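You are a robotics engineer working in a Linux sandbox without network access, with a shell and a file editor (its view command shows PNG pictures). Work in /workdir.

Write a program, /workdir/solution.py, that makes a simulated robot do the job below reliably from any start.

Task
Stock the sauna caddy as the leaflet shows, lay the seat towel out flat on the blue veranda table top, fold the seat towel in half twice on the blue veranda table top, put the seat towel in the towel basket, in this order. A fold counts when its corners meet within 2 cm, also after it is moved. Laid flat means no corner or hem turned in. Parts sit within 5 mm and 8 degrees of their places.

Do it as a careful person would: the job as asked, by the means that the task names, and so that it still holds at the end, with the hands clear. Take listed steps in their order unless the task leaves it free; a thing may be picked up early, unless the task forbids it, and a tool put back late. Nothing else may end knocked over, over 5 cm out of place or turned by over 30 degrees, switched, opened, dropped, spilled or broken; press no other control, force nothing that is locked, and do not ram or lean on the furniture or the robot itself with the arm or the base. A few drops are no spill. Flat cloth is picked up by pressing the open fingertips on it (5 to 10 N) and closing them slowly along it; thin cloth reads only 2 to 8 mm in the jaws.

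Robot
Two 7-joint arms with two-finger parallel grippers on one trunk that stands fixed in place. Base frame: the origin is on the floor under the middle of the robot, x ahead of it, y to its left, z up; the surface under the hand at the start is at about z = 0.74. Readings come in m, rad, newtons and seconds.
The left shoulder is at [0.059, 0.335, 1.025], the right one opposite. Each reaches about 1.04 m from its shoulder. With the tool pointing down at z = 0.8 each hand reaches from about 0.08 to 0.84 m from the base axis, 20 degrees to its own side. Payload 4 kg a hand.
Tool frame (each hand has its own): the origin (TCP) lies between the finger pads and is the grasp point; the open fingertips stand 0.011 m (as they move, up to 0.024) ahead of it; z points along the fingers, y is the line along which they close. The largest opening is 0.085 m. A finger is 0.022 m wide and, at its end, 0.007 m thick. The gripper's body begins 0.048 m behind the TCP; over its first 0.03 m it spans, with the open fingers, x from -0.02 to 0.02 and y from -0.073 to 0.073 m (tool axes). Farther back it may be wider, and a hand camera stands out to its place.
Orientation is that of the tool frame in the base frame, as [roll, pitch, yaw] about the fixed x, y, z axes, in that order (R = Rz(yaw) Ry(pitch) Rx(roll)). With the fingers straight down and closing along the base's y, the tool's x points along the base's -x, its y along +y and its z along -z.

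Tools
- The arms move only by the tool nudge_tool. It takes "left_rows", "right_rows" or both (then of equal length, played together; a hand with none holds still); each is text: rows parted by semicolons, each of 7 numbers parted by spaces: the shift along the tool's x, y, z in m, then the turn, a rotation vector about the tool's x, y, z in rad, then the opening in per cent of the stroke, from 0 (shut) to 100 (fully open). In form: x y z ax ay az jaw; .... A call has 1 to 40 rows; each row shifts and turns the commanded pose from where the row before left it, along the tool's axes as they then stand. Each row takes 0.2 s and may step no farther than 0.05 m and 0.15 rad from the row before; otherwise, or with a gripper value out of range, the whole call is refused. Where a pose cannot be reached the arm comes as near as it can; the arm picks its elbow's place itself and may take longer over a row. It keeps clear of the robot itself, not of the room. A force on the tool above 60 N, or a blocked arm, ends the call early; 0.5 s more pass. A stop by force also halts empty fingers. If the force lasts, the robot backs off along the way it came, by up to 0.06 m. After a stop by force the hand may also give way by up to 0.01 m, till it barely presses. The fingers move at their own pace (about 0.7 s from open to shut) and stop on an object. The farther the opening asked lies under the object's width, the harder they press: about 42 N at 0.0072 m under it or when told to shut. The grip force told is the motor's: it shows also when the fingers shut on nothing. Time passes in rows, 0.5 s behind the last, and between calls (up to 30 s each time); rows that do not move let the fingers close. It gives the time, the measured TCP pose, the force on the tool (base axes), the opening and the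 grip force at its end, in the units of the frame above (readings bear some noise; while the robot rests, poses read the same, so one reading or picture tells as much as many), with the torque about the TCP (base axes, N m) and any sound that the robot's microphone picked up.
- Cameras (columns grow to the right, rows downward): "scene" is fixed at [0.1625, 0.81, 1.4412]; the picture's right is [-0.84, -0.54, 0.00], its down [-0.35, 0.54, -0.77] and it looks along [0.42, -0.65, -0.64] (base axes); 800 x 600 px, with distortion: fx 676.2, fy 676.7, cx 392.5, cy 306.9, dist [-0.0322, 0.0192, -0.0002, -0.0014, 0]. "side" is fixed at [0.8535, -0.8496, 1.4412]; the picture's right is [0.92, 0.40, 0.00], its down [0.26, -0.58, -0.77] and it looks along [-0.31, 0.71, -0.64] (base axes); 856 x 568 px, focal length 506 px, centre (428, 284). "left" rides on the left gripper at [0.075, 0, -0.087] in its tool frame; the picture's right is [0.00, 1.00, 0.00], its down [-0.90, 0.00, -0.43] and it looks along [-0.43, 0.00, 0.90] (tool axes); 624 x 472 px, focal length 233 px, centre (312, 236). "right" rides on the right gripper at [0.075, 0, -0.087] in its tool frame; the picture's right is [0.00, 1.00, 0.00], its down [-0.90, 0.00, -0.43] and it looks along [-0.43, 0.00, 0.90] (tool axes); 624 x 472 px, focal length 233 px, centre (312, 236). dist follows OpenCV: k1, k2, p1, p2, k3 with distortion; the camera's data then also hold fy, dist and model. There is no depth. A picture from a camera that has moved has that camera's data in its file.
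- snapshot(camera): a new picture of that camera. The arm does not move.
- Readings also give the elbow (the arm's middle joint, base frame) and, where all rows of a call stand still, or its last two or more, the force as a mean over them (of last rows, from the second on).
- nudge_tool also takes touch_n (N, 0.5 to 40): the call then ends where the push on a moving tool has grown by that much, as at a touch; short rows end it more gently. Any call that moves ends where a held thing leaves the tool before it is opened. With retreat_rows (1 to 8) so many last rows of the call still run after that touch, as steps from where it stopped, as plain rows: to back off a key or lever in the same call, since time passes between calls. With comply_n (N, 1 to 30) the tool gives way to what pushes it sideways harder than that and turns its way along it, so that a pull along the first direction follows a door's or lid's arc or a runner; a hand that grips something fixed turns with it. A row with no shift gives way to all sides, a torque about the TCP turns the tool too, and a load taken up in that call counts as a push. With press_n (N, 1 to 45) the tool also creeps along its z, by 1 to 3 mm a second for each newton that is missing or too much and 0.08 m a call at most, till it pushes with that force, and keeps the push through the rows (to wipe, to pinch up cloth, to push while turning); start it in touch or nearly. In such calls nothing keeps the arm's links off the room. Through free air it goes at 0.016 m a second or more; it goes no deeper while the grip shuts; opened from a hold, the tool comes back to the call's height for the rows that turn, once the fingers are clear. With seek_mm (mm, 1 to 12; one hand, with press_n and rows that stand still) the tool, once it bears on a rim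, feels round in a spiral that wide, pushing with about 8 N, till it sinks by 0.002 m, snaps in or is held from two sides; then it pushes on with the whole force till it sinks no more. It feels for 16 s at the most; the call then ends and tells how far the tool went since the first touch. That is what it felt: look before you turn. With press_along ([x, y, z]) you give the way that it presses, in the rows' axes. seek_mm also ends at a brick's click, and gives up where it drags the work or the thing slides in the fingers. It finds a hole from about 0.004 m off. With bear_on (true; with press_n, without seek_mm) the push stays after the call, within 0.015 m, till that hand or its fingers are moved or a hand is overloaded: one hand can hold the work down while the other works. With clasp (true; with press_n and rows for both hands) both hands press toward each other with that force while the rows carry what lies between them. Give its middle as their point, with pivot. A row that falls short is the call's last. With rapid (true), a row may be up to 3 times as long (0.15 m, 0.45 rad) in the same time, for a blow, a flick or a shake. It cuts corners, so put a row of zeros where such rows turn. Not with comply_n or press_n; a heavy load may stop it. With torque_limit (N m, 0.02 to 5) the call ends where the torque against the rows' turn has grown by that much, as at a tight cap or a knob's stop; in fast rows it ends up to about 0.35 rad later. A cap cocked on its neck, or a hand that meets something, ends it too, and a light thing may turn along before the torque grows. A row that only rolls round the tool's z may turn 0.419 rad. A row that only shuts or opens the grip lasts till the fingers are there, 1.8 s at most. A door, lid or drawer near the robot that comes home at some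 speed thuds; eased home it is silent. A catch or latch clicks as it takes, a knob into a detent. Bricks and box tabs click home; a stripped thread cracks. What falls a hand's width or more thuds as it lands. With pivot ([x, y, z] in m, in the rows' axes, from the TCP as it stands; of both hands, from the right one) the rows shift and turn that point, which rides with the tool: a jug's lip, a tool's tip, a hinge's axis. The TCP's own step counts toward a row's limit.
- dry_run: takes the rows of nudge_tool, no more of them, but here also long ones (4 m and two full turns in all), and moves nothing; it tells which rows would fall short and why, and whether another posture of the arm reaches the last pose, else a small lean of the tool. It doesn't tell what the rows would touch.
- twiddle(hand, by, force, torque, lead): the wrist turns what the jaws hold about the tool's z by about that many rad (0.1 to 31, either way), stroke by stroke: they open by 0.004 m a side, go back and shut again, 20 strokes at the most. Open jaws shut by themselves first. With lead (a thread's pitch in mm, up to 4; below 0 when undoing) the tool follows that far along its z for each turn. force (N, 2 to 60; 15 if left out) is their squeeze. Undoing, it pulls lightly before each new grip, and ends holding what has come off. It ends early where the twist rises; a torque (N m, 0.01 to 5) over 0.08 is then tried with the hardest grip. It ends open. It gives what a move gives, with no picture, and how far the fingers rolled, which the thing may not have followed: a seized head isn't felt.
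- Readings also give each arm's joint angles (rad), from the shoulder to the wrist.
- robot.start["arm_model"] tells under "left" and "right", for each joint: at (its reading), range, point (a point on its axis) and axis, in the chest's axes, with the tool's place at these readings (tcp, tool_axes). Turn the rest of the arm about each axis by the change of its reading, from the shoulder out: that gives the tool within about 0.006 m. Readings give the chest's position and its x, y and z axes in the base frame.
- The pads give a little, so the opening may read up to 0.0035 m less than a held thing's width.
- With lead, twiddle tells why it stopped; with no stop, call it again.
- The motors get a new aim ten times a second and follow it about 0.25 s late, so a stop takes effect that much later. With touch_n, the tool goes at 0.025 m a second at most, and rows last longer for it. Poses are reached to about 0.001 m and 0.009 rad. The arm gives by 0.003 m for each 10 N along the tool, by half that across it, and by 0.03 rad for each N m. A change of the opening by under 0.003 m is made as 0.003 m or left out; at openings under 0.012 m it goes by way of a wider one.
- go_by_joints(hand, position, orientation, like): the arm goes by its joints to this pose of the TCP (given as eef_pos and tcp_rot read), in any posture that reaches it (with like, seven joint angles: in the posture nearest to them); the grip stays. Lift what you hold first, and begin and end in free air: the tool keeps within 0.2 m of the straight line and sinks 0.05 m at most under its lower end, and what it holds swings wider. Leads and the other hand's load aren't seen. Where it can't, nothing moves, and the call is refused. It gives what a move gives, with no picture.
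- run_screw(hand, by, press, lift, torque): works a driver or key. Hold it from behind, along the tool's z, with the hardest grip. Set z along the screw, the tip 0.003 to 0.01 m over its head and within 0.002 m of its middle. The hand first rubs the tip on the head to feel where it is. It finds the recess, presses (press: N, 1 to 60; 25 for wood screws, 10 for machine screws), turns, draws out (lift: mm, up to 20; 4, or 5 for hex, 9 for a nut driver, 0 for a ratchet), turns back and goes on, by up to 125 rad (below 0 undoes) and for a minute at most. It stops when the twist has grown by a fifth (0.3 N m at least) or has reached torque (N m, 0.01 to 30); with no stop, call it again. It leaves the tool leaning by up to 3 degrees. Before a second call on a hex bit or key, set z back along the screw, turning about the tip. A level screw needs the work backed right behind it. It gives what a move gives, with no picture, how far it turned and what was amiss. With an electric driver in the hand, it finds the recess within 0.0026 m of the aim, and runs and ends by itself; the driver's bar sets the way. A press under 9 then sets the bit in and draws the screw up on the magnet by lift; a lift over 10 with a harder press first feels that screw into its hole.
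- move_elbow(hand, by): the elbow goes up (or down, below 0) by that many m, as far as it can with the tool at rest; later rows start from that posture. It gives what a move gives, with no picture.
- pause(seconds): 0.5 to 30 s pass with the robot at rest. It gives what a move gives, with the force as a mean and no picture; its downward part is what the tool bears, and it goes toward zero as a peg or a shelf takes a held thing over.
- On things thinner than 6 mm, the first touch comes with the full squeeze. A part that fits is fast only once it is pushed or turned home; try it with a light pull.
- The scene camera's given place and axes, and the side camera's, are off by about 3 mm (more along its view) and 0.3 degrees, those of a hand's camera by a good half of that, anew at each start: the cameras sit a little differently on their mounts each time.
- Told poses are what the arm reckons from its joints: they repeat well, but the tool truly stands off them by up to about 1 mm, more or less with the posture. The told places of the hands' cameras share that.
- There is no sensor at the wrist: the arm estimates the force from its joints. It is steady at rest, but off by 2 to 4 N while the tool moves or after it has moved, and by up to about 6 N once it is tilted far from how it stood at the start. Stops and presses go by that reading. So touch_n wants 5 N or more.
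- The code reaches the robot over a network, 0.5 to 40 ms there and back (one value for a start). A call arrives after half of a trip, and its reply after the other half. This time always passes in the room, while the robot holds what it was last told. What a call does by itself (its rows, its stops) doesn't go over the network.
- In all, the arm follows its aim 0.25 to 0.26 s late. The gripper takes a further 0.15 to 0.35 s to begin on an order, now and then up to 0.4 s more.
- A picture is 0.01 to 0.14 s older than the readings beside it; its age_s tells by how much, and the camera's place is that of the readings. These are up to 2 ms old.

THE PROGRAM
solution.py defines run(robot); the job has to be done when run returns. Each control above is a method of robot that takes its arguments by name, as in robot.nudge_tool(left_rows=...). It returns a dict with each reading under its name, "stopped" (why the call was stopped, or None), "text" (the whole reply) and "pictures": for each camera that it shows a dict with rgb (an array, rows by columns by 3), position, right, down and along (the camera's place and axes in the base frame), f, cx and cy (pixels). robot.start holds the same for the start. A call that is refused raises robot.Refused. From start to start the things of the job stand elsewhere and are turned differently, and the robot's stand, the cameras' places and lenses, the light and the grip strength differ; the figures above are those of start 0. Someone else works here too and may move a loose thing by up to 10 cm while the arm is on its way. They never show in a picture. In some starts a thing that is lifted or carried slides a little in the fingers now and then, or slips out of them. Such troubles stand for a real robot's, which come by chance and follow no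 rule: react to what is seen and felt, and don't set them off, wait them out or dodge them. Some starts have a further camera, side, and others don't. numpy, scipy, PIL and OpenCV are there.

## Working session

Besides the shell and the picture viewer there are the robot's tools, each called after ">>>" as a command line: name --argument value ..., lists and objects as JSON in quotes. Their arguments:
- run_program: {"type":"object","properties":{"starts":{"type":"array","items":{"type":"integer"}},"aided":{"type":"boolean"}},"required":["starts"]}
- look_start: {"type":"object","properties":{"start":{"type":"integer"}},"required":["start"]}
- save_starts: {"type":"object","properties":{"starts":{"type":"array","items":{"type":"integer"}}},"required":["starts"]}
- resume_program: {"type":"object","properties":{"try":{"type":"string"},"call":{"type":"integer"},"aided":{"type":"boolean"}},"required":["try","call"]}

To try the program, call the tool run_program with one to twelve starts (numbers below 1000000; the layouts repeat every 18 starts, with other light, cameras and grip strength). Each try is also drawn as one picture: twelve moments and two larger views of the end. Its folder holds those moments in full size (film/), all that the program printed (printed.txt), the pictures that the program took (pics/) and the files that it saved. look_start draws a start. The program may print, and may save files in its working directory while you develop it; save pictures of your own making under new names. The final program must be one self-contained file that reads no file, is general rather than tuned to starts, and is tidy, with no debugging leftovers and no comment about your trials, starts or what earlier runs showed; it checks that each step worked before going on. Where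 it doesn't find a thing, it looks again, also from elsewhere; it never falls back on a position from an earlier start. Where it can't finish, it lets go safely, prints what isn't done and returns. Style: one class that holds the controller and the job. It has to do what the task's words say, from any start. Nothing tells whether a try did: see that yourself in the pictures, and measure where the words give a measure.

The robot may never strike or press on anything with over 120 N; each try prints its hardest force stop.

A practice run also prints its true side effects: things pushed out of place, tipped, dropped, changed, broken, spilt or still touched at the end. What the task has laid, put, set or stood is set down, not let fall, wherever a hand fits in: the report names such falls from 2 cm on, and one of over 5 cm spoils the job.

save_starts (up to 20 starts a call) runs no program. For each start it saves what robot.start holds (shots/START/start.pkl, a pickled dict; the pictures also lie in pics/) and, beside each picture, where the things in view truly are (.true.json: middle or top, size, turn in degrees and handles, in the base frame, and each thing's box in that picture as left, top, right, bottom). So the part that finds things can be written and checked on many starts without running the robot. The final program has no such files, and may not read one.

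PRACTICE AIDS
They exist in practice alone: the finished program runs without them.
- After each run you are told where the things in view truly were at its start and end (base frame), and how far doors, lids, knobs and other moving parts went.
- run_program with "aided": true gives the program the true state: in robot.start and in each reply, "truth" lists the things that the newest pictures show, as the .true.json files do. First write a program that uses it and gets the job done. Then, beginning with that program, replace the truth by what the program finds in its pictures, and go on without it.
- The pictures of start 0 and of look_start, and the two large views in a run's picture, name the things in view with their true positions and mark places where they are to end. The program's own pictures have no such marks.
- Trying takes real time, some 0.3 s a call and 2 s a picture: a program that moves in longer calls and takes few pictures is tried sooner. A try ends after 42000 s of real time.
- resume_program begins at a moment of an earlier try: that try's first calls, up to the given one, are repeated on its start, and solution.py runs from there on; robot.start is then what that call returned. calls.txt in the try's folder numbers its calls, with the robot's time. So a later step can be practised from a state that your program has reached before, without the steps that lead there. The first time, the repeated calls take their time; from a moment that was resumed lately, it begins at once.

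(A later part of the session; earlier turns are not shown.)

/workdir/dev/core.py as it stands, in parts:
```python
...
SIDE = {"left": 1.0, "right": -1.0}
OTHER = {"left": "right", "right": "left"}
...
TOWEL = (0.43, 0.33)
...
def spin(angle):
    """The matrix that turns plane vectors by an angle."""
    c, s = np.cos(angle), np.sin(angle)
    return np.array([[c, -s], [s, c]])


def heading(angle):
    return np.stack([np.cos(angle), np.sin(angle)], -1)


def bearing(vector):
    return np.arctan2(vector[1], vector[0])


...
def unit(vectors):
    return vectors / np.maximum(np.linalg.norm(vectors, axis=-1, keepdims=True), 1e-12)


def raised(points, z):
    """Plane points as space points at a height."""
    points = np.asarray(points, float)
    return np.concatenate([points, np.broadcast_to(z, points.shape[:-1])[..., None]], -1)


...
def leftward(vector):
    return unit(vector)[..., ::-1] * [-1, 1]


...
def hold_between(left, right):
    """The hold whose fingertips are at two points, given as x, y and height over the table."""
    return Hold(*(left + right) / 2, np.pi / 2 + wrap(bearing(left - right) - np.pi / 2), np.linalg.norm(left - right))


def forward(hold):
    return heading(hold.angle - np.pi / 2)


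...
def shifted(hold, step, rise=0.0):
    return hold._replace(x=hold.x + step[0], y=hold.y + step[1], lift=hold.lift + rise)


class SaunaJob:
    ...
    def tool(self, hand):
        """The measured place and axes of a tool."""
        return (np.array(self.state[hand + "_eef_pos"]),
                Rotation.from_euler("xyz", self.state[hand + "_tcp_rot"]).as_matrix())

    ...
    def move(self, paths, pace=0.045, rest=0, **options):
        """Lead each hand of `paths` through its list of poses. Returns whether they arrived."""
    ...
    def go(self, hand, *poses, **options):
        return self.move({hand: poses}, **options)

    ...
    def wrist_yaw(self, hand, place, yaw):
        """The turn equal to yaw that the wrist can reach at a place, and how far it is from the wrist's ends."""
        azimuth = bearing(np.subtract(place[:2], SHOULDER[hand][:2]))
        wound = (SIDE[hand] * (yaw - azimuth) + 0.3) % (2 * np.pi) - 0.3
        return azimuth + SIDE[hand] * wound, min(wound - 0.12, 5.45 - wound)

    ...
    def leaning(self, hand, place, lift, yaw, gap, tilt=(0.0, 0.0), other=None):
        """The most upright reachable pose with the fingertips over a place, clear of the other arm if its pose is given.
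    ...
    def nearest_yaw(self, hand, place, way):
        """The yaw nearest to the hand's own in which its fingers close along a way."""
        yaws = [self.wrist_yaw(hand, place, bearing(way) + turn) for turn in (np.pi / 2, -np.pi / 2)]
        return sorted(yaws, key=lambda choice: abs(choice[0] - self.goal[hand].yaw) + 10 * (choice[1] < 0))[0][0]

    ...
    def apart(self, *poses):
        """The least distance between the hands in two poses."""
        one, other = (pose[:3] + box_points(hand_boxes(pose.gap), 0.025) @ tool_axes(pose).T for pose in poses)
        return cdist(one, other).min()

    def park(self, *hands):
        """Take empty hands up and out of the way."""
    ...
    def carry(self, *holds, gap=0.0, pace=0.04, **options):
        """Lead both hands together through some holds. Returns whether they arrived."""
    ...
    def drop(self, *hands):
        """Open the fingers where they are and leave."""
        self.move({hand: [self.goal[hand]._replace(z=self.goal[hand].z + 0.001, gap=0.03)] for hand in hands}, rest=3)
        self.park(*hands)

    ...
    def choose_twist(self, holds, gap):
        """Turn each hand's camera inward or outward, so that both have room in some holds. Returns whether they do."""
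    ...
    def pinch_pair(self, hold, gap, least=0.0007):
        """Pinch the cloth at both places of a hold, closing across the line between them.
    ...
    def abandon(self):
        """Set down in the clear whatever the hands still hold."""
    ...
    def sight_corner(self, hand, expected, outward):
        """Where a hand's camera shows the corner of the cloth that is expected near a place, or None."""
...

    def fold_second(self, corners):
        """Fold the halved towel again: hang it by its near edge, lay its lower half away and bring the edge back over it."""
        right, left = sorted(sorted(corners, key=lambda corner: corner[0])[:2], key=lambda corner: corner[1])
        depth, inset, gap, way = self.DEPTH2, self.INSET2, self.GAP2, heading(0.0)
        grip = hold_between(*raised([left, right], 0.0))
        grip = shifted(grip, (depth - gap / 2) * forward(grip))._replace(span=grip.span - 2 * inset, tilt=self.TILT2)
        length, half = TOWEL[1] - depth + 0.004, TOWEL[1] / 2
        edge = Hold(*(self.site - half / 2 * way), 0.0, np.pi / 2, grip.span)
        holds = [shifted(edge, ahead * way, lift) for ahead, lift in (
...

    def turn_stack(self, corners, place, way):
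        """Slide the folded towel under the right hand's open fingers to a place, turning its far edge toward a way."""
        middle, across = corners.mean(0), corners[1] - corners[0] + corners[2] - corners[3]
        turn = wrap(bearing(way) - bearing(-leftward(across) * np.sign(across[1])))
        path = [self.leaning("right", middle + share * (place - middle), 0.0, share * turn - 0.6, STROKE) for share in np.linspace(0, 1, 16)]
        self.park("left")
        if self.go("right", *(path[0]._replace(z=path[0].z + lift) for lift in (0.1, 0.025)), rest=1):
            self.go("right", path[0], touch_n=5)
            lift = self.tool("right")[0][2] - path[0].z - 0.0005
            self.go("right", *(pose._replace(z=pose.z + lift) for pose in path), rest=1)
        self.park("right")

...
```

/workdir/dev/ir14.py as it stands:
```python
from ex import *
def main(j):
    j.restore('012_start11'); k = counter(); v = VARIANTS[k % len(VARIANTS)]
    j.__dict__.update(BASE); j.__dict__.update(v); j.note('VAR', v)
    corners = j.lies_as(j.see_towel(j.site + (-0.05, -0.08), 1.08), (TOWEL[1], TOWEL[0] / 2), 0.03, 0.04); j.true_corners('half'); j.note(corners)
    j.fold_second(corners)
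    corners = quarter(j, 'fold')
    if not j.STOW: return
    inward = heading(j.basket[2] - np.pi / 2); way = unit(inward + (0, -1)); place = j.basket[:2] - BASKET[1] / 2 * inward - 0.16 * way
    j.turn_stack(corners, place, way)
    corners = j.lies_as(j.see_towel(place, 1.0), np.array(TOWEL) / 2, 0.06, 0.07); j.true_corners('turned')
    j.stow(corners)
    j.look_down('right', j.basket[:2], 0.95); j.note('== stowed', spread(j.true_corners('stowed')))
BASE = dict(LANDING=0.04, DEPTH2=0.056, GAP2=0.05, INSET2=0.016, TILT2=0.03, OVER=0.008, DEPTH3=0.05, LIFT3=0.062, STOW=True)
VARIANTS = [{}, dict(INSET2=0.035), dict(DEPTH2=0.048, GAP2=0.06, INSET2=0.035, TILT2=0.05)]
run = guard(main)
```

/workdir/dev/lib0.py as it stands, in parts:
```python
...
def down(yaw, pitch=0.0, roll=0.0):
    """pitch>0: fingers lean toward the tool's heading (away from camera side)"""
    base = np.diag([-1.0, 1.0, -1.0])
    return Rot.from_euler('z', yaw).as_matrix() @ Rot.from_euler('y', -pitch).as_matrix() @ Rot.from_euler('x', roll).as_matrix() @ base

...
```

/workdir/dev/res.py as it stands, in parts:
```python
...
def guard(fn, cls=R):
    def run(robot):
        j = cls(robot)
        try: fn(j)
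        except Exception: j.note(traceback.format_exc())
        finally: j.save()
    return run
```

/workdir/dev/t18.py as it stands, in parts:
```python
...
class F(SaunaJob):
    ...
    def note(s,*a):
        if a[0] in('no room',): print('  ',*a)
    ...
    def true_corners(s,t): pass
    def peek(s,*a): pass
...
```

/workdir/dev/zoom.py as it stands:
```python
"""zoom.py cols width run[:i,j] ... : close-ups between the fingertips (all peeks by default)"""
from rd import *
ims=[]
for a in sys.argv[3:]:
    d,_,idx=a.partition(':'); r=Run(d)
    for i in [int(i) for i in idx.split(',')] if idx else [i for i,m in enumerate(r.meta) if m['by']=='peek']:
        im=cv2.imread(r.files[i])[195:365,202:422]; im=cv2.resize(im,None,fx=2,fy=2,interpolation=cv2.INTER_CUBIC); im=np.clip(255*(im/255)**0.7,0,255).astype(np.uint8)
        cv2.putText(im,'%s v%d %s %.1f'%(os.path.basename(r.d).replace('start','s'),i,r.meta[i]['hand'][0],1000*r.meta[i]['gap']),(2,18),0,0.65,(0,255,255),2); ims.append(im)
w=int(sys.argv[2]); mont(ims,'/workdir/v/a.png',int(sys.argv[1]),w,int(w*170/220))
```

View /workdir/v/a.png

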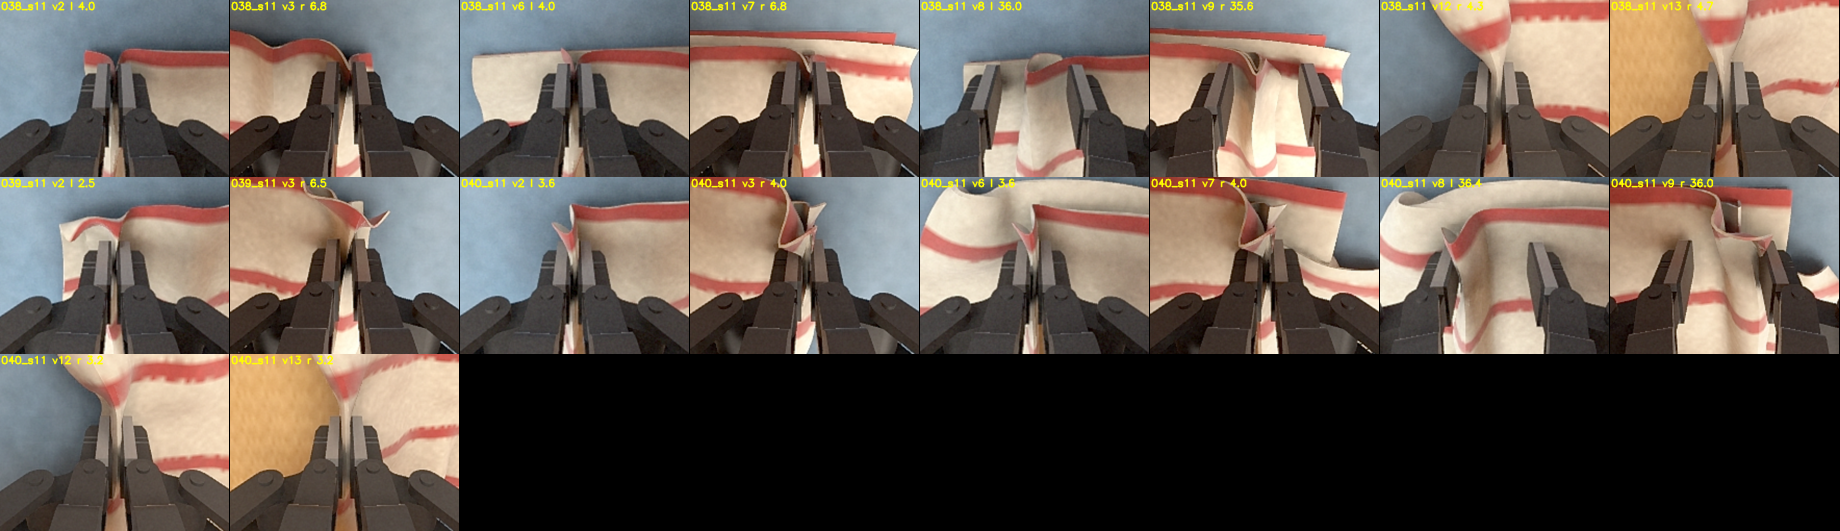

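```bash
cd /workdir
for d in runs/031* runs/032*; do echo $d; tail -n +6 $d/log.txt | grep -v touch | cut -c1-170 | head -24; done; python dev/zoom.py 8 230 031_start11 032_start11
```

```text
runs/031_start11
[0 v-1 t429 r0] VAR (0.05, 0.005) (0.05, 0.07)
[2 v0 t430 r1] sheet [ 8. -0.  5.  3.] stray 4.7 area 1.037
[3 v0 t430 r2] C half [[581, 190, 6], [575, 190, 0], [576, -139, 0], [577, -144, 2]] 0.755
[3 v0 t430 r2] twist True {'left': 3.141592653589793, 'right': -0.0}
[12 v1 t453 r38] squeeze 0.025 [(0.0238, 4.3), (0.0245, 9.6)]
[14 v2 t456 r54] squeeze 0.0 [(0.0097, 10.3), (0.0104, 17.5)]
[15 v2 t456 r55] C p2 [[585, 183, 7], [579, 183, 0], [577, -105, 0], [578, -104, 3]] 0.768
[16 v2 t458 r70] eased [0.0076, 0.0032]
[21 v4 t468 r121] C hung [[413, -69, 17], [554, -29, 2], [608, -70, 164], [416, -68, 322]] 1.077
  [22] STOP stopped in row 4 (left hand): the held thing left the tool; the commanded pose is now the measured one
[23 v4 t469 r129] C half down [[493, 9, 0], [555, -28, 3], [634, -10, 99], [554, -24, 126]] 1.022
[27 v5 t473 r153] C down [[494, 10, 1], [554, -28, 0], [682, 161, 7], [572, 84, 0]] 0.796
[31 v7 t474 r163] C open [[491, -9, 0], [554, -33, 0], [677, 153, 8], [569, 72, 0]] 0.79
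[39 v9 t480 r186] C skim1 [[492, -69, 0], [558, -85, 0], [678, 99, 9], [567, 9, 0]] 0.787
[44 v9 t486 r204] C skim2 [[495, -121, 0], [560, -135, 0], [672, 49, 9], [568, -43, 0]] 0.787
[52 v13 t500 r217] sheet [251.  30. -79.  59.] stray 94.3 area 0.969
[53 v13 t500 r218] C fold [[495, -121, 0], [560, -135, 0], [672, 49, 9], [568, -43, 0]] 0.787
[53 v13 t500 r218] == fold 245
[53 v13 t500 r218] Traceback (most recent call last):
  File "/workdir/dev/res.py", line 33, in run
    try: fn(j)
         ~~^^^
  File "/workdir/dev/ir11.py", line 35, in main
    stow(j, quarter(j, 'fold'), *g)
runs/032_start11
[0 v-1 t429 r0] VAR (0.05, 0.005) (0.05, 0.07)
[2 v0 t430 r1] sheet [ 8. -0.  5.  3.] stray 4.7 area 1.037
[3 v0 t430 r2] C half [[581, 190, 6], [575, 190, 0], [576, -139, 0], [577, -144, 2]] 0.755
[3 v0 t430 r2] twist True {'left': -3.141592653589793, 'right': -6.283185307179586}
[12 v1 t453 r36] squeeze 0.025 [(0.0238, 5.2), (0.0241, 4.0)]
[14 v2 t456 r50] squeeze 0.0 [(0.0036, 11.2), (0.0094, 12.8)]
[15 v2 t456 r51] C p2 [[584, 184, 7], [578, 183, 0], [578, -103, 1], [577, -103, 5]] 0.768
[16 v2 t459 r69] eased [0.0036, 0.0032]
  [19] !! left hand out of reach, approached as far as the arm can: row 8 (row 8: the arm would meet the other arm; short by 0.006 m and 0.0 rad)
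[20 v4 t461 r84] C hung [[604, -36, 2], [591, -36, 0], [590, -73, 283], [591, -73, 299]] 1.056
  [21] !! left hand out of reach, approached as far as the arm can: row 1 (row 1: the arm would meet the other arm; short by 0.006 m and 0.0 rad)
[22 v4 t462 r89] C half down [[599, -53, 2], [587, -47, 0], [589, -78, 287], [590, -78, 303]] 1.06
[26 v5 t466 r116] C down [[602, -45, 3], [589, -45, 0], [590, -6, 13], [591, -6, 29]] 0.786
[30 v7 t467 r123] C open [[607, -50, 5], [593, -51, 0], [589, -29, 4], [585, -40, 5]] 0.77
[38 v9 t473 r138] C skim1 [[608, -48, 4], [594, -50, 0], [585, -28, 4], [580, -43, 5]] 0.777
[43 v9 t479 r156] C skim2 [[613, -56, 4], [602, -63, 0], [585, -48, 4], [584, -63, 5]] 0.778
[49 v12 t491 r164] sheet [ 21.  -1.  10. -19.] stray 14.3 area 1.009
[50 v12 t491 r165] C fold [[613, -56, 4], [602, -63, 0], [585, -48, 4], [584, -63, 5]] 0.778
[50 v12 t491 r165] == fold 29
[50 v12 t491 r165] twist True {'left': -3.141592653589793, 'right': -6.283185307179586}
[59 v13 t519 r205] squeeze 0.025 [(0.0248, 6.2), (0.0263, 6.5)]
[61 v14 t522 r223] squeeze 0.0 [(0.0079, 13.2), (0.0148, 13.9)]
[62 v14 t522 r224] C p2 [[615, -54, 5], [603, -61, 0], [589, -45, 4], [585, -60, 5]] 0.777
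[63 v14 t525 r245] eased [0.004, 0.0133]
```

View /workdir/v/a.png

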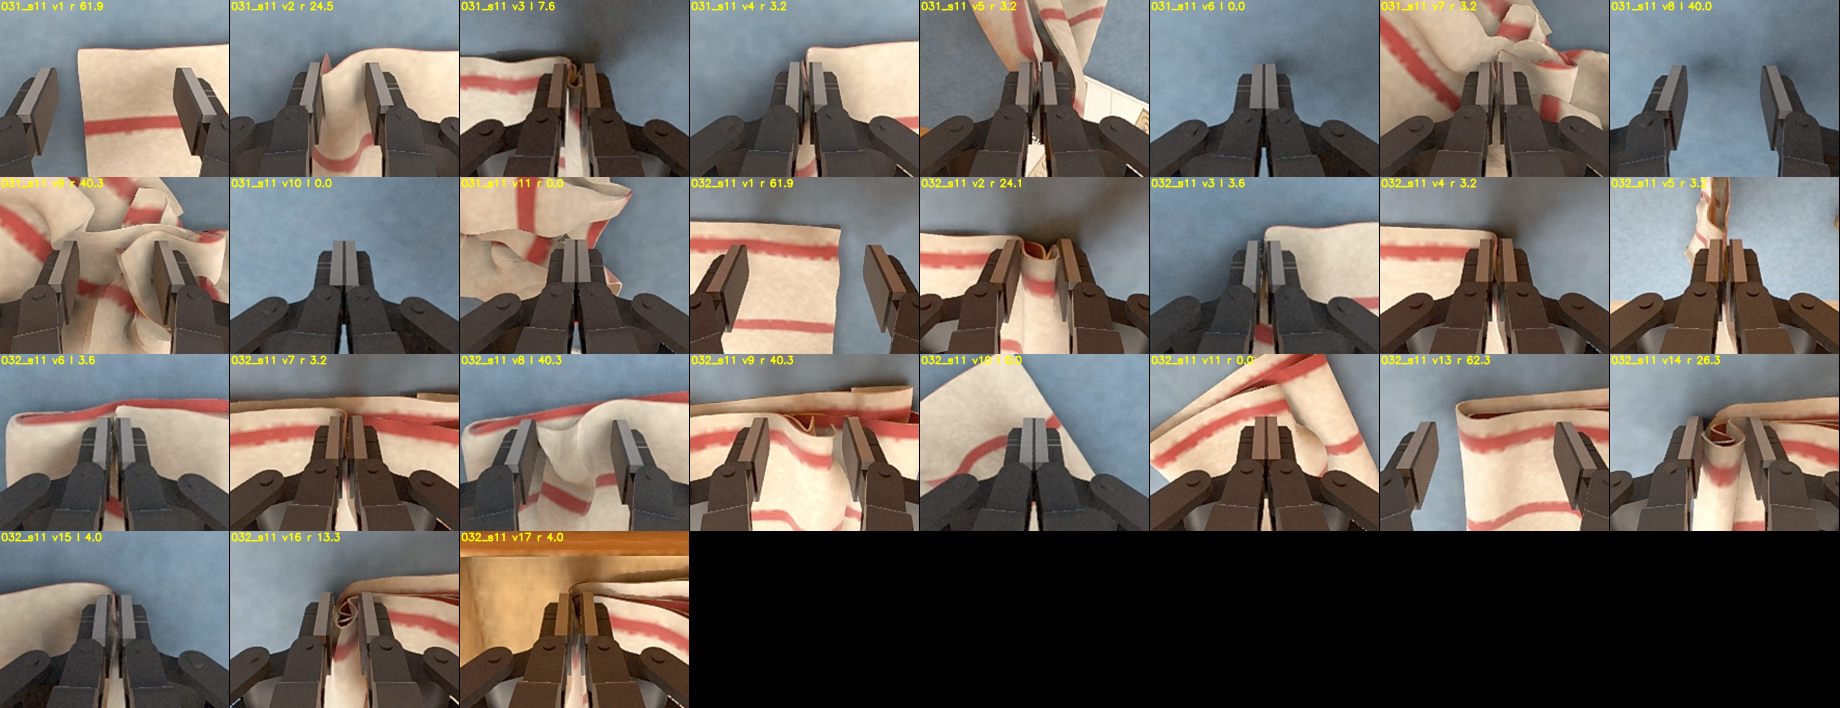

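```bash
cd /workdir; cp dev/core.py dev/core_040.py; python - <<'E'
s=open('dev/core.py').read()
old=s[s.index("    def fold_second("):s.index("    def turn_stack(")]
new='''    def sight_edge(self, edge, inset):
        """The hold over the near edge of the cloth, as the cameras of both hands show its ends, or None."""
        way = forward(edge)
        ends = [edge[:2] + SIDE[hand] * (edge.span / 2 + inset) * leftward(way) for hand in SIDE]
        ends = [self.sight_corner(hand, end, unit(SIDE[hand] * leftward(way) - way)) for hand, end in zip(SIDE, ends)]
        if any(end is None for end in ends):
            return None
        edge = hold_between(*raised(ends, 0.0))._replace(span=edge.span)
        return shifted(edge, ends[1] + (edge.span / 2 + inset - 0.003) * heading(edge.angle) - edge[:2])

    def fold_second(self, corners):
        """Fold the halved towel again by bringing its far edge over to its near one."""
        ends = [sorted(pair, key=lambda corner: -corner[1]) for pair in np.split(corners[np.argsort(corners[:, 0])], 2)]
        near, far = (hold_between(*raised(pair, 0.0)) for pair in ends)
        depth, inset, gap = self.DEPTH2, self.INSET2, self.DEPTH2 + 0.012
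        grip = shifted(far, (gap / 2 - depth) * forward(far))._replace(span=far.span - 2 * inset, tilt=-0.05)
        near, way = near._replace(span=grip.span), forward(near)
        flap = TOWEL[1] / 2 - depth
        arc = [shifted(near, (TOWEL[1] / 2 + flap * np.cos(angle)) * way, 0.8 * flap * np.sin(angle)) for angle in np.arange(0.5, 2.4, 0.3)]
        if not (self.choose_twist([grip] + arc, gap) and self.pinch_pair(grip, gap, least=0.0029)):
            return self.drop(*SIDE)
        if not self.carry(*arc, pace=0.02, rest=1):
            return self.abandon()
        for ahead, lift in ((0.012, 0.035), (-self.OVER, 0.012)):
            self.true_corners("over")
            near = self.sight_edge(near, inset) or near
            self.carry(shifted(near, (depth + ahead) * forward(near), lift), pace=0.015, rest=1)
        self.true_corners("down")
        self.peek(*SIDE)
        self.carry(shifted(self.hold, -0.012 * way), gap=0.028, rest=3)
        self.true_corners("open")
        self.peek(*SIDE)
        self.carry(self.hold._replace(lift=0.13), gap=0.028)
        for hand in ("right", "left"):
            corner = near[:2] + SIDE[hand] * (near.span / 2 + inset) * heading(near.angle)
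            self.iron(hand, corner, spin(-SIDE[hand] * self.SLANT) @ -forward(near))
        self.park(*SIDE)

    def iron(self, hand, corner, outward):
        """Stroke outward over a corner of the folded towel while the other hand pins it down."""
        other, spot = OTHER[hand], corner - 0.18 * outward
        pin = self.leaning(other, spot, 0.0, self.nearest_yaw(other, spot, outward), 0.0)
        yaw = self.nearest_yaw(hand, corner, outward)
        path = [self.leaning(hand, corner + along * outward, lift, yaw, 0.0, -0.3 * outward) for along, lift in (
            (0.0, 0.13), (-0.085, 0.06), (-0.085, self.IRON), (0.012, self.IRON), (0.012, 0.13))]
        self.note("iron", np.round(pin, 2), np.round(path[2], 2), self.apart(pin, path[2]))
        self.move({hand: path[:1], other: [pin._replace(z=pin.z + 0.13)]})
        self.go(other, pin._replace(z=pin.z + 0.03), rest=1)
        self.go(other, pin, touch_n=5)
        self.go(other, pin._replace(z=self.tool(other)[0][2] - 0.002))
        self.go(hand, *path[1:3], rest=1)
        self.note("forces", self.state[hand + "_ft_force"], self.state[other + "_ft_force"], self.tool(other)[0][2] - pin.z)
        self.peek(hand)
        self.go(hand, path[3], pace=0.012)
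        self.move({hand: path[4:], other: [pin._replace(z=pin.z + 0.13)]})
        self.true_corners("ironed")
        self.peek(hand)

'''
open('dev/core.py','w').write(s.replace(old,new))
s=open('dev/ir14.py').read()
s=s[:s.index('BASE =')].replace("j.site + (-0.05, -0.08), 1.08","j.site + (0.1, -0.08), 1.08")+'''BASE = dict(LANDING=0.04, DEPTH2=0.048, INSET2=0.015, OVER=0.004, IRON=0.006, SLANT=0.7, DEPTH3=0.05, LIFT3=0.062, STOW=False)
VARIANTS = [{}, dict(DEPTH2=0.041)]
run = guard(main)
'''
open('dev/ir14.py','w').write(s)
E
echo 0 > dev/count.txt; cat dev/t18.py; cat dev/fake.py | head -80
```

```text
"""fake run of folds and stow on the recorded layouts"""
from rd import *
import re, traceback
from fake import Fake
f = lambda t: np.array(t.split(), float)
class F(SaunaJob):
    LANDING=0.04; DEPTH2=0.048; OVER=0.008; SKIMS=(0.013,); DEPTH3=0.055
    def note(s,*a):
        if a[0] in('no room',): print('  ',*a)
    def tell(s,t): pass
    def true_corners(s,t): pass
    def peek(s,*a): pass
    def scene(s): pass
    def sight_corner(s,h,e,o): return e
    def move(s,paths,**kw):
        old=dict(s.goal); ok=super().move(paths,**kw); who=sys._getframe(2).f_code.co_name+'<'+sys._getframe(3).f_code.co_name
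        full={h:[old[h]]+list(paths.get(h,[old[h]]*len(next(iter(paths.values()))))) for h in SIDE}
        fine={h:[Pose(*(np.array(a)+t*(np.array(b)-a))) for a,b in zip(full[h],full[h][1:]) for t in ((1,) if len(full[h])>10 else (0.25,0.5,0.75,1))] for h in SIDE}
        for h in paths:
            p=min(fine[h],key=lambda p:s.spare_reach(h,p))
            if s.spare_reach(h,p)<0.003: print('   reach',h,np.round(p,2),who)
            c=[s.clearance(p,box_points(hand_boxes(p.gap),0.03),s.obstacles(None)) if p.z<1.02 else 1 for p in fine[h]]
            if min(c)<0.002: print('   clear',h,round(min(c),3),np.round(fine[h][np.argmin(c)],2),who)
            s.lean[h]=max(s.lean[h],*[np.hypot(p.pitch,p.roll) for p in fine[h] if p.z<0.8],0)
        a=list(map(s.apart,fine['left'],fine['right'])); k=np.argmin(a)
        if a[k]<0.015: print('   apart',round(a[k],3),who,np.round(fine['left'][k][:6],2),np.round(fine['right'][k][:6],2))
        return ok
for d in sorted(glob.glob('/workdir/runs/012*')):
    log=open(d+'/log.txt').read(); j=F(Fake())
    j.caddy=f(re.findall(r'calibrated \[(.*?)\]', log)[-1]); j.leaflet = f(re.findall(r'leaflet \[(.*?)\]', log)[-1]); j.basket = f(re.findall(r'basket \[(.*?)\]', log)[-1])
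    j.front = float(re.findall(r'front ([\d.]+)', log)[-1]); j.site = f(re.findall(r'site \[(.*?)\]', log)[-1]); j.stocked=list(PARTS)
    out=[]
    try:
        j.lean={h:0 for h in SIDE}; j.home('left'); j.home('right')
        for step,size in ((j.fold_first,TOWEL[::-1]),(j.fold_second,(TOWEL[1],TOWEL[0]/2)),(j.stow,(TOWEL[1]/2,TOWEL[0]/2))):
            j.lean={h:0 for h in SIDE}; r=step(j.site+SQUARE[[1,2,3,0]]*size); out.append((r,[round(j.twist[h]/np.pi) for h in SIDE],[round(float(v),2) for v in j.lean.values()]))
    except Exception: traceback.print_exc(); break
    print(d[-7:],j.site,out)
"""A stand-in robot that follows the rows exactly and shows a recorded picture: finds plain bugs before a real try."""
from rd import *
import types
class Fake:
    class Refused(Exception): pass
    def __init__(s):
        s.start = pickle.load(open('/workdir/shots/0/start.pkl', 'rb')); s.st = {k: v for k, v in s.start.items() if k not in ('pictures',)}
        s.st.update(stopped=None, text='')
    def nudge_tool(s, **kw):
        n = set()
        for h in SIDE:
            if h + '_rows' in kw:
                p = np.array(s.st[h + '_eef_pos'], float); R = Rotation.from_euler('xyz', s.st[h + '_tcp_rot'])
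                rows = np.array([r.split() for r in kw[h + '_rows'].split(';')], float); n.add(len(rows)); assert len(rows) <= 40
                for r in rows:
                    assert np.linalg.norm(r[:3]) <= 0.05 and np.linalg.norm(r[3:6]) <= 0.15, r
                    p = p + R.apply(r[:3]); R = R * Rotation.from_rotvec(r[3:6])
                s.st.update({h + '_eef_pos': list(p), h + '_tcp_rot': list(R.as_euler('xyz')), h + '_gripper_width': max(0.005, r[6] * 0.00085)})
        assert len(n) == 1
        return dict(s.st)
    def go_by_joints(s, hand, position, orientation, like):
        s.st.update({hand + '_eef_pos': position, hand + '_tcp_rot': orientation}); return dict(s.st)
    def pause(s, **kw): return dict(s.st)
    def snapshot(s, camera):
        return dict(s.st, pictures={camera: s.start['pictures'][camera]})
```

```bash
cd /workdir; python - <<'E'
s=open('dev/t18.py').read()
s=s.replace("    LANDING=0.04; DEPTH2=0.048; OVER=0.008; SKIMS=(0.013,); DEPTH3=0.055\n","")
s=s.replace("for d in sorted(","import ir14\nfor k,v in ir14.BASE.items(): setattr(F,k,v)\nfor d in sorted(")
s=s.replace("(j.fold_second,(TOWEL[1],TOWEL[0]/2)),(j.stow,(TOWEL[1]/2,TOWEL[0]/2)))","(j.fold_second,(TOWEL[1],TOWEL[0]/2)))")
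open('dev/t18.py','w').write(s)
E
cd /tmp; timeout 500 python /workdir/dev/t18.py 2>&1 | cut -c1-200 | tail -50
```

```text
   apart 0.004 iron<fold_second [0.46 0.11 0.76 2.27 0.   0.  ] [ 0.38  0.05  0.8  -4.01  0.   -0.3 ]
   apart 0.008 fold_second<<module> [ 0.39  0.16  0.89  1.57 -0.   -0.15] [ 0.39  0.04  0.89 -3.14  0.   -0.15]
   apart 0.004 iron<fold_second [ 0.38  0.16  0.8   0.87 -0.   -0.3 ] [ 0.46  0.1   0.76 -2.27  0.    0.  ]
start10 [0.49 0.11] [(True, [-1, -1], [0.0, 0.32]), (None, [1, -2], [0.3, 0.3])]
   apart 0.004 iron<fold_second [0.46 0.03 0.76 2.27 0.   0.  ] [ 0.38 -0.04  0.8  -4.01  0.   -0.3 ]
   apart 0.008 fold_second<<module> [ 0.39  0.08  0.89  1.57 -0.   -0.15] [ 0.39 -0.05  0.89 -3.14  0.   -0.15]
   apart 0.004 iron<fold_second [ 0.38  0.08  0.8   0.87  0.   -0.3 ] [ 0.46  0.01  0.76 -2.27  0.    0.  ]
start11 [0.49  0.025] [(True, [-1, -1], [0.0, 0.16]), (None, [1, -2], [0.3, 0.3])]
   apart 0.004 iron<fold_second [0.46 0.02 0.76 2.27 0.   0.  ] [ 0.38 -0.05  0.8  -4.01  0.   -0.3 ]
   apart 0.008 fold_second<<module> [ 0.39  0.07  0.89  1.57 -0.   -0.15] [ 0.38 -0.06  0.89 -3.14  0.   -0.15]
   apart 0.004 iron<fold_second [ 0.38  0.07  0.8   0.87 -0.   -0.3 ] [ 0.46  0.    0.76 -2.27  0.    0.  ]
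start12 [0.485 0.015] [(True, [-1, -1], [0.0, 0.12]), (None, [1, -2], [0.3, 0.3])]
   apart 0.004 iron<fold_second [ 0.45 -0.02  0.76  2.27  0.    0.  ] [ 0.37 -0.09  0.8  -4.01  0.   -0.3 ]
   apart 0.008 fold_second<<module> [ 0.38  0.03  0.89  1.57 -0.   -0.15] [ 0.38 -0.1   0.89 -3.14  0.   -0.15]
   apart 0.004 iron<fold_second [ 0.37  0.03  0.8   0.87 -0.   -0.3 ] [ 0.45 -0.04  0.76 -2.27  0.    0.  ]
start13 [ 0.48  -0.025] [(True, [-1, -1], [0.0, 0.04]), (None, [1, -2], [0.3, 0.3])]
   apart 0.004 iron<fold_second [0.45 0.11 0.76 2.27 0.   0.  ] [ 0.37  0.05  0.8  -4.01  0.   -0.3 ]
   apart 0.008 fold_second<<module> [ 0.38  0.16  0.89  1.57 -0.   -0.15] [ 0.38  0.04  0.89 -3.14  0.   -0.15]
   apart 0.004 iron<fold_second [ 0.37  0.16  0.8   0.87 -0.   -0.3 ] [ 0.45  0.1   0.76 -2.27  0.    0.  ]
start14 [0.48 0.11] [(True, [-1, -1], [0.0, 0.3]), (None, [1, -2], [0.3, 0.3])]
   apart 0.004 iron<fold_second [ 0.54 -0.01  0.76  2.27  0.    0.  ] [ 0.46 -0.07  0.8  -4.01  0.   -0.3 ]
   apart 0.008 fold_second<<module> [ 0.47  0.04  0.89  1.57 -0.   -0.15] [ 0.46 -0.08  0.89 -3.14  0.   -0.15]
   apart 0.004 iron<fold_second [ 0.46  0.04  0.8   0.87 -0.   -0.3 ] [ 0.54 -0.02  0.76 -2.27  0.    0.  ]
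start15 [ 0.565 -0.01 ] [(True, [-1, -1], [0.0, 0.26]), (None, [1, -2], [0.3, 0.3])]
   apart 0.004 iron<fold_second [0.41 0.02 0.76 2.27 0.   0.  ] [ 0.33 -0.05  0.8  -4.01  0.   -0.3 ]
   apart 0.008 fold_second<<module> [ 0.34  0.07  0.89  1.57 -0.   -0.15] [ 0.34 -0.06  0.89 -3.14  0.   -0.15]
   apart 0.004 iron<fold_second [ 0.33  0.07  0.8   0.87 -0.   -0.3 ] [ 0.41  0.    0.76 -2.27  0.    0.  ]
start16 [0.44  0.015] [(True, [-1, -1], [0.0, 0.02]), (None, [1, -2], [0.3, 0.3])]
   apart 0.004 iron<fold_second [0.45 0.14 0.76 2.27 0.   0.  ] [ 0.37  0.07  0.8  -4.01  0.   -0.3 ]
   apart 0.008 fold_second<<module> [ 0.38  0.19  0.89  1.57 -0.   -0.15] [ 0.38  0.06  0.89 -3.14  0.   -0.15]
   apart 0.004 iron<fold_second [ 0.37  0.19  0.8   0.87 -0.   -0.3 ] [ 0.45  0.12  0.76 -2.27  0.    0.  ]
start17 [0.48  0.135] [(True, [-1, -1], [0.0, 0.35]), (None, [1, -2], [0.3, 0.3])]
   apart 0.004 iron<fold_second [0.42 0.04 0.76 2.27 0.   0.  ] [ 0.34 -0.02  0.8  -4.01  0.   -0.3 ]
   apart 0.008 fold_second<<module> [ 0.35  0.09  0.89  1.57 -0.   -0.15] [ 0.34 -0.03  0.89 -3.14  0.   -0.15]
   apart 0.004 iron<fold_second [ 0.34  0.09  0.8   0.87 -0.   -0.3 ] [ 0.42  0.03  0.76 -2.27  0.    0.  ]
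_start6 [0.445 0.04 ] [(True, [-1, -1], [0.0, 0.08]), (None, [1, -2], [0.3, 0.3])]
   apart 0.004 iron<fold_second [0.43 0.02 0.76 2.27 0.   0.  ] [ 0.35 -0.04  0.8  -4.01  0.   -0.3 ]
   apart 0.008 fold_second<<module> [ 0.36  0.07  0.89  1.57 -0.   -0.15] [ 0.36 -0.05  0.89 -3.14  0.   -0.15]
   apart 0.004 iron<fold_second [ 0.35  0.07  0.8   0.87 -0.   -0.3 ] [ 0.43  0.01  0.76 -2.27  0.    0.  ]
_start7 [0.46 0.02] [(True, [-1, -1], [0.0, 0.08]), (None, [1, -2], [0.3, 0.3])]
   apart 0.004 iron<fold_second [0.45 0.01 0.76 2.27 0.   0.  ] [ 0.37 -0.06  0.8  -4.01  0.   -0.3 ]
   apart 0.008 fold_second<<module> [ 0.38  0.06  0.89  1.57 -0.   -0.15] [ 0.38 -0.07  0.89 -3.14  0.   -0.15]
   apart 0.004 iron<fold_second [ 0.37  0.06  0.8   0.87 -0.   -0.3 ] [ 0.45 -0.01  0.76 -2.27  0.    0.  ]
_start8 [0.48  0.005] [(True, [-1, -1], [0.0, 0.08]), (None, [1, -2], [0.3, 0.3])]
   apart 0.004 iron<fold_second [0.48 0.03 0.76 2.27 0.   0.  ] [ 0.4  -0.03  0.8  -4.01  0.   -0.3 ]
   apart 0.008 fold_second<<module> [ 0.41  0.08  0.89  1.57 -0.   -0.15] [ 0.4  -0.04  0.89 -3.14  0.   -0.15]
   apart 0.004 iron<fold_second [ 0.4   0.08  0.8   0.87 -0.   -0.3 ] [ 0.48  0.02  0.76 -2.27  0.    0.  ]
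_start9 [0.505 0.03 ] [(True, [-1, -1], [0.0, 0.2]), (None, [1, -2], [0.3, 0.3])]
```

```bash
cd /workdir; python - <<'E'
s=open('dev/core.py').read()
s=s.replace("pin = self.leaning(other, spot, 0.0, self.nearest_yaw(other, spot, outward), 0.0)","pin = self.leaning(other, spot, 0.0, self.wrist_yaw(other, spot, bearing(outward))[0], 0.0, 0.1 * outward)")
s=s.replace("""        self.move({hand: path[:1], other: [pin._replace(z=pin.z + 0.13)]})
        self.go(other, pin._replace(z=pin.z + 0.03), rest=1)""","""        self.move({hand: [self.leaning(hand, corner + 0.06 * outward, 0.13, yaw, 0.0)],
                   other: [self.leaning(other, spot - 0.06 * outward, 0.13, pin.yaw, 0.0)]})
        self.go(other, pin._replace(z=pin.z + 0.06), pin._replace(z=pin.z + 0.03), rest=1)""")
s=s.replace("""        self.go(hand, *path[1:3], rest=1)""","""        self.go(hand, *path[:2], rest=1)""").replace("""            (0.0, 0.13), (-0.085, 0.06), (-0.085, self.IRON), (0.012, self.IRON), (0.012, 0.13))]""","""            (-0.085, 0.06), (-0.085, self.IRON), (0.012, self.IRON), (0.012, 0.13))]""")
s=s.replace("self.go(hand, path[3], pace=0.012)","self.go(hand, path[2], pace=0.012)").replace("self.move({hand: path[4:], other: [pin._replace(z=pin.z + 0.13)]})","self.move({hand: path[3:], other: [pin._replace(z=pin.z + 0.13)]})").replace("np.round(path[2], 2), self.apart(pin, path[2])","np.round(path[1], 2), self.apart(pin, path[1])")
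open('dev/core.py','w').write(s)
E
cd /tmp; timeout 500 python /workdir/dev/t18.py 2>&1 | cut -c1-200 | tail -12
```

```text
   apart 0.015 iron<fold_second [0.42 0.04 0.76 3.84 0.1  0.  ] [ 0.34 -0.02  0.78 -4.01  0.   -0.3 ]
   apart 0.015 iron<fold_second [0.34 0.09 0.78 4.01 0.   0.3 ] [ 0.42  0.02  0.76 -3.84  0.1  -0.  ]
_start6 [0.445 0.04 ] [(True, [-1, -1], [0.0, 0.08]), (None, [1, -2], [0.3, 0.3])]
   apart 0.015 iron<fold_second [ 0.43  0.02  0.76  3.84  0.1  -0.  ] [ 0.35 -0.04  0.78 -4.01  0.   -0.3 ]
   apart 0.015 iron<fold_second [0.35 0.07 0.78 4.01 0.   0.3 ] [ 0.43  0.    0.76 -3.84  0.1   0.  ]
_start7 [0.46 0.02] [(True, [-1, -1], [0.0, 0.08]), (None, [1, -2], [0.3, 0.3])]
   apart 0.015 iron<fold_second [ 0.45  0.01  0.76  3.84  0.1  -0.  ] [ 0.37 -0.06  0.78 -4.01  0.   -0.3 ]
   apart 0.015 iron<fold_second [0.37 0.06 0.78 4.01 0.   0.3 ] [ 0.45 -0.01  0.76 -3.84  0.1  -0.  ]
_start8 [0.48  0.005] [(True, [-1, -1], [0.0, 0.08]), (None, [1, -2], [0.3, 0.3])]
   apart 0.015 iron<fold_second [0.48 0.03 0.76 3.84 0.1  0.  ] [ 0.4  -0.03  0.78 -4.01  0.   -0.3 ]
   apart 0.015 iron<fold_second [0.4  0.08 0.78 4.01 0.   0.3 ] [ 0.48  0.01  0.76 -3.84  0.1   0.  ]
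_start9 [0.505 0.03 ] [(True, [-1, -1], [0.0, 0.2]), (None, [1, -2], [0.3, 0.3])]
```

```bash
cd /workdir; sed -i 's/corner - 0.18 \* outward/corner - 0.19 * outward/; s/yaw, 0.0, -0.3 \* outward)/yaw, 0.0, -0.4 * outward)/' dev/core.py; echo 0 > dev/count.txt
```

```text
(no output)
```

>>> resume_program --try "033_start11" --call 248 --aided true

```text
start 11: the program ran to its end; ended at 522 s after 62 calls; force stops 0; side effects: none; picture: runs/041_start11/film.png
truly, at the start (base frame, m): sauna caddy middle [0.518, 0.431, 0.751], turned -89.0 degrees; brown scent bottle middle [0.473, 0.252, 0.785], turned -10.0 degrees; green scent bottle middle [0.456, 0.054, 0.785], turned 76.0 degrees; grey scent bottle middle [0.583, 0.138, 0.785], turned 20.0 degrees; foot balm pot middle [0.299, 0.191, 0.766], turned 135.0 degrees; round yellow soap middle [0.364, 0.019, 0.758], turned -65.0 degrees; round bath brush middle [0.482, 0.181, 0.773], turned -59.0 degrees; berry cordial can middle [0.591, 0.212, 0.786], turned 46.0 degrees; berry cordial can middle [0.641, -0.006, 0.786], turned 26.0 degrees; seat towel middle [0.446, -0.115, 0.759], its own corners [[0.456, -0.01, 0.741], [0.511, -0.158, 0.741], [0.392, -0.23, 0.742], [0.347, -0.063, 0.756]], 27% lying open; blue veranda table top top [0.62, -0.05, 0.74], turned -90.0 degrees; towel basket top [0.538, -0.43, 0.745], turned -114.0 degrees; towel basket middle [0.538, -0.43, 0.76], turned -114.0 degrees; sauna caddy leaflet middle [0.83, 0.223, 0.873], turned -95.0 degrees
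truly, at the end (base frame, m): sauna caddy middle [0.518, 0.431, 0.751], turned -89.0 degrees; brown scent bottle middle [0.561, 0.468, 0.793], turned -92.0 degrees; green scent bottle middle [0.563, 0.397, 0.793], turned 136.0 degrees; grey scent bottle middle [0.483, 0.466, 0.793], turned 19.0 degrees; foot balm pot middle [0.484, 0.395, 0.774], turned 135.0 degrees; round yellow soap middle [0.405, 0.463, 0.766], turned -65.0 degrees; round bath brush middle [0.407, 0.393, 0.781], turned -59.0 degrees; berry cordial can middle [0.639, 0.399, 0.794], turned 39.0 degrees; berry cordial can middle [0.637, 0.47, 0.794], turned 25.0 degrees; seat towel middle [0.377, 0.052, 0.752], its own corners [[0.438, -0.013, 0.741], [0.441, -0.017, 0.744], [0.426, -0.008, 0.745], [0.319, -0.118, 0.745]], 25% lying open; blue veranda table top top [0.62, -0.05, 0.74], turned -90.0 degrees; towel basket top [0.538, -0.43, 0.745], turned -114.0 degrees; towel basket middle [0.538, -0.43, 0.76], turned -114.0 degrees
```

>>> resume_program --try "033_start11" --call 248 --aided true

```text
start 11: the program ran to its end; ended at 472 s after 23 calls; force stops 0; side effects: none; picture: runs/042_start11/film.png
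truly, at the start (base frame, m): sauna caddy middle [0.518, 0.431, 0.751], turned -89.0 degrees; brown scent bottle middle [0.473, 0.252, 0.785], turned -10.0 degrees; green scent bottle middle [0.456, 0.054, 0.785], turned 76.0 degrees; grey scent bottle middle [0.583, 0.138, 0.785], turned 20.0 degrees; foot balm pot middle [0.299, 0.191, 0.766], turned 135.0 degrees; round yellow soap middle [0.364, 0.019, 0.758], turned -65.0 degrees; round bath brush middle [0.482, 0.181, 0.773], turned -59.0 degrees; berry cordial can middle [0.591, 0.212, 0.786], turned 46.0 degrees; berry cordial can middle [0.641, -0.006, 0.786], turned 26.0 degrees; seat towel middle [0.446, -0.115, 0.759], its own corners [[0.456, -0.01, 0.741], [0.511, -0.158, 0.741], [0.392, -0.23, 0.742], [0.347, -0.063, 0.756]], 27% lying open; blue veranda table top top [0.62, -0.05, 0.74], turned -90.0 degrees; towel basket top [0.538, -0.43, 0.745], turned -114.0 degrees; towel basket middle [0.538, -0.43, 0.76], turned -114.0 degrees; sauna caddy leaflet middle [0.83, 0.223, 0.873], turned -95.0 degrees
truly, at the end (base frame, m): sauna caddy middle [0.518, 0.431, 0.751], turned -89.0 degrees; brown scent bottle middle [0.561, 0.468, 0.793], turned -92.0 degrees; green scent bottle middle [0.563, 0.397, 0.793], turned 136.0 degrees; grey scent bottle middle [0.483, 0.466, 0.793], turned 19.0 degrees; foot balm pot middle [0.484, 0.395, 0.774], turned 135.0 degrees; round yellow soap middle [0.405, 0.463, 0.766], turned -65.0 degrees; round bath brush middle [0.407, 0.393, 0.781], turned -59.0 degrees; berry cordial can middle [0.639, 0.399, 0.794], turned 39.0 degrees; berry cordial can middle [0.637, 0.47, 0.794], turned 25.0 degrees; seat towel middle [0.492, 0.046, 0.743], its own corners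 [[0.328, -0.057, 0.741], [0.33, -0.058, 0.757], [0.645, -0.046, 0.776], [0.645, -0.035, 0.76]], 50% lying open; blue veranda table top top [0.62, -0.05, 0.74], turned -90.0 degrees; towel basket top [0.538, -0.43, 0.745], turned -114.0 degrees; towel basket middle [0.538, -0.43, 0.76], turned -114.0 degrees; sauna caddy leaflet middle [0.83, 0.223, 0.873], turned -95.0 degrees
```

```bash
cd /workdir; for d in $(ls -d runs/0* | tail -2); do echo $d; tail -n +12 $d/log.txt | grep -v touch | cut -c1-200; done; python dev/zoom.py 5 360 041_start11 042_start11
```

```text
runs/041_start11
 [ 0.3286  0.1593]]
[12 v1 t455 r42] shut [(0.0083, [3.2, 0.6, 6.0]), (0.0058, [5.9, -0.8, 7.7])]
[13 v1 t458 r56] eased [0.0065, 0.0032]
[17 v3 t462 r77] C over [[330, -58, 0], [333, -59, 16], [410, -53, 100], [411, -44, 70]] 0.841
[18 v4 t462 r77] corner left [0.3286 0.1593] [0.3271 0.1488]
[19 v5 t462 r78] corner right [ 0.3234 -0.0597] [ 0.3279 -0.0522]
[21 v5 t463 r87] C over [[330, -57, 0], [333, -58, 17], [388, -45, 66], [388, -37, 36]] 0.807
[22 v6 t463 r87] corner left [0.3271 0.1639] None
[23 v7 t463 r88] corner right [ 0.3279 -0.0552] None
[25 v7 t464 r96] C down [[330, -63, 0], [334, -63, 19], [372, -47, 44], [372, -38, 14]] 0.785
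[29 v9 t466 r104] C open [[331, -63, 0], [334, -64, 18], [349, -42, 38], [358, -40, 16]] 0.779
[32 v11 t467 r110] iron [ 0.47  0.07  0.77  3.85  0.1  -0.    0.  ] [ 0.39 -0.01  0.77 -4.01 -0.   -0.41  0.  ] 0.035888744823589176
[37 v11 t475 r130] forces [1.6, -1.4, 2.0] [1.2, 0.0, 4.8] 0.005541428155565131
[41 v12 t479 r156] C ironed [[389, -55, 0], [387, -60, 6], [380, -43, 6], [292, -77, 130]] 0.89
[42 v13 t479 r157] iron [ 0.47  0.04  0.77 -3.84  0.1   0.    0.  ] [ 0.38  0.12  0.77  4.02 -0.    0.41  0.  ] 0.03588874482358909
[47 v13 t487 r179] forces [1.2, -0.6, 2.7] [1.5, -2.7, 3.2] -0.0003585718444348851
  [49] !! left hand out of reach, approached as far as the arm can: row 3 (row 3: joint 4 at its end (1 is at the shoulder); short by 0.007 m and 0.0 rad)
  [50] !! left hand out of reach, approached as far as the arm can: row 2 (row 2: joint 4 at its end (1 is at the shoulder); short by 0.036 m and 0.0 rad)
[51 v14 t493 r212] C ironed [[438, -13, 0], [441, -17, 3], [426, -8, 4], [319, -118, 4]] 0.781
  [53] !! left hand out of reach, approached as far as the arm can: row 25 (row 25: joint 6, 7 at its end (1 is at the shoulder); short by 0.008 m and 0.105 rad)
  [54] !! left hand out of reach, approached as far as the arm can: row 1 (row 1: joint 6, 7 at its end (1 is at the shoulder); short by 0.008 m and 0.0 rad)
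[61 v17 t522 r233] sheet [ 83.  90.  17. -85.] stray 52.2 area 1.035
[62 v17 t522 r234] C fold [[438, -13, 0], [441, -17, 3], [426, -8, 4], [319, -118, 4]] 0.781
[62 v17 t522 r234] == fold 158
runs/042_start11
 [ 0.3284  0.1593]]
[12 v1 t455 r35] shut [(0.0061, [4.0, 0.3, 5.5]), (0.005, [4.7, -0.6, 7.6])]
[13 v1 t457 r48] eased [0.005, 0.0022]
[22 v5 t472 r65] sheet [123.  56. 110.  55.] stray 4.3 area 2.08
[23 v5 t472 r66] C fold [[328, -57, 0], [330, -58, 16], [645, -46, 35], [645, -35, 19]] 0.776
[23 v5 t472 r66] == fold 319
```

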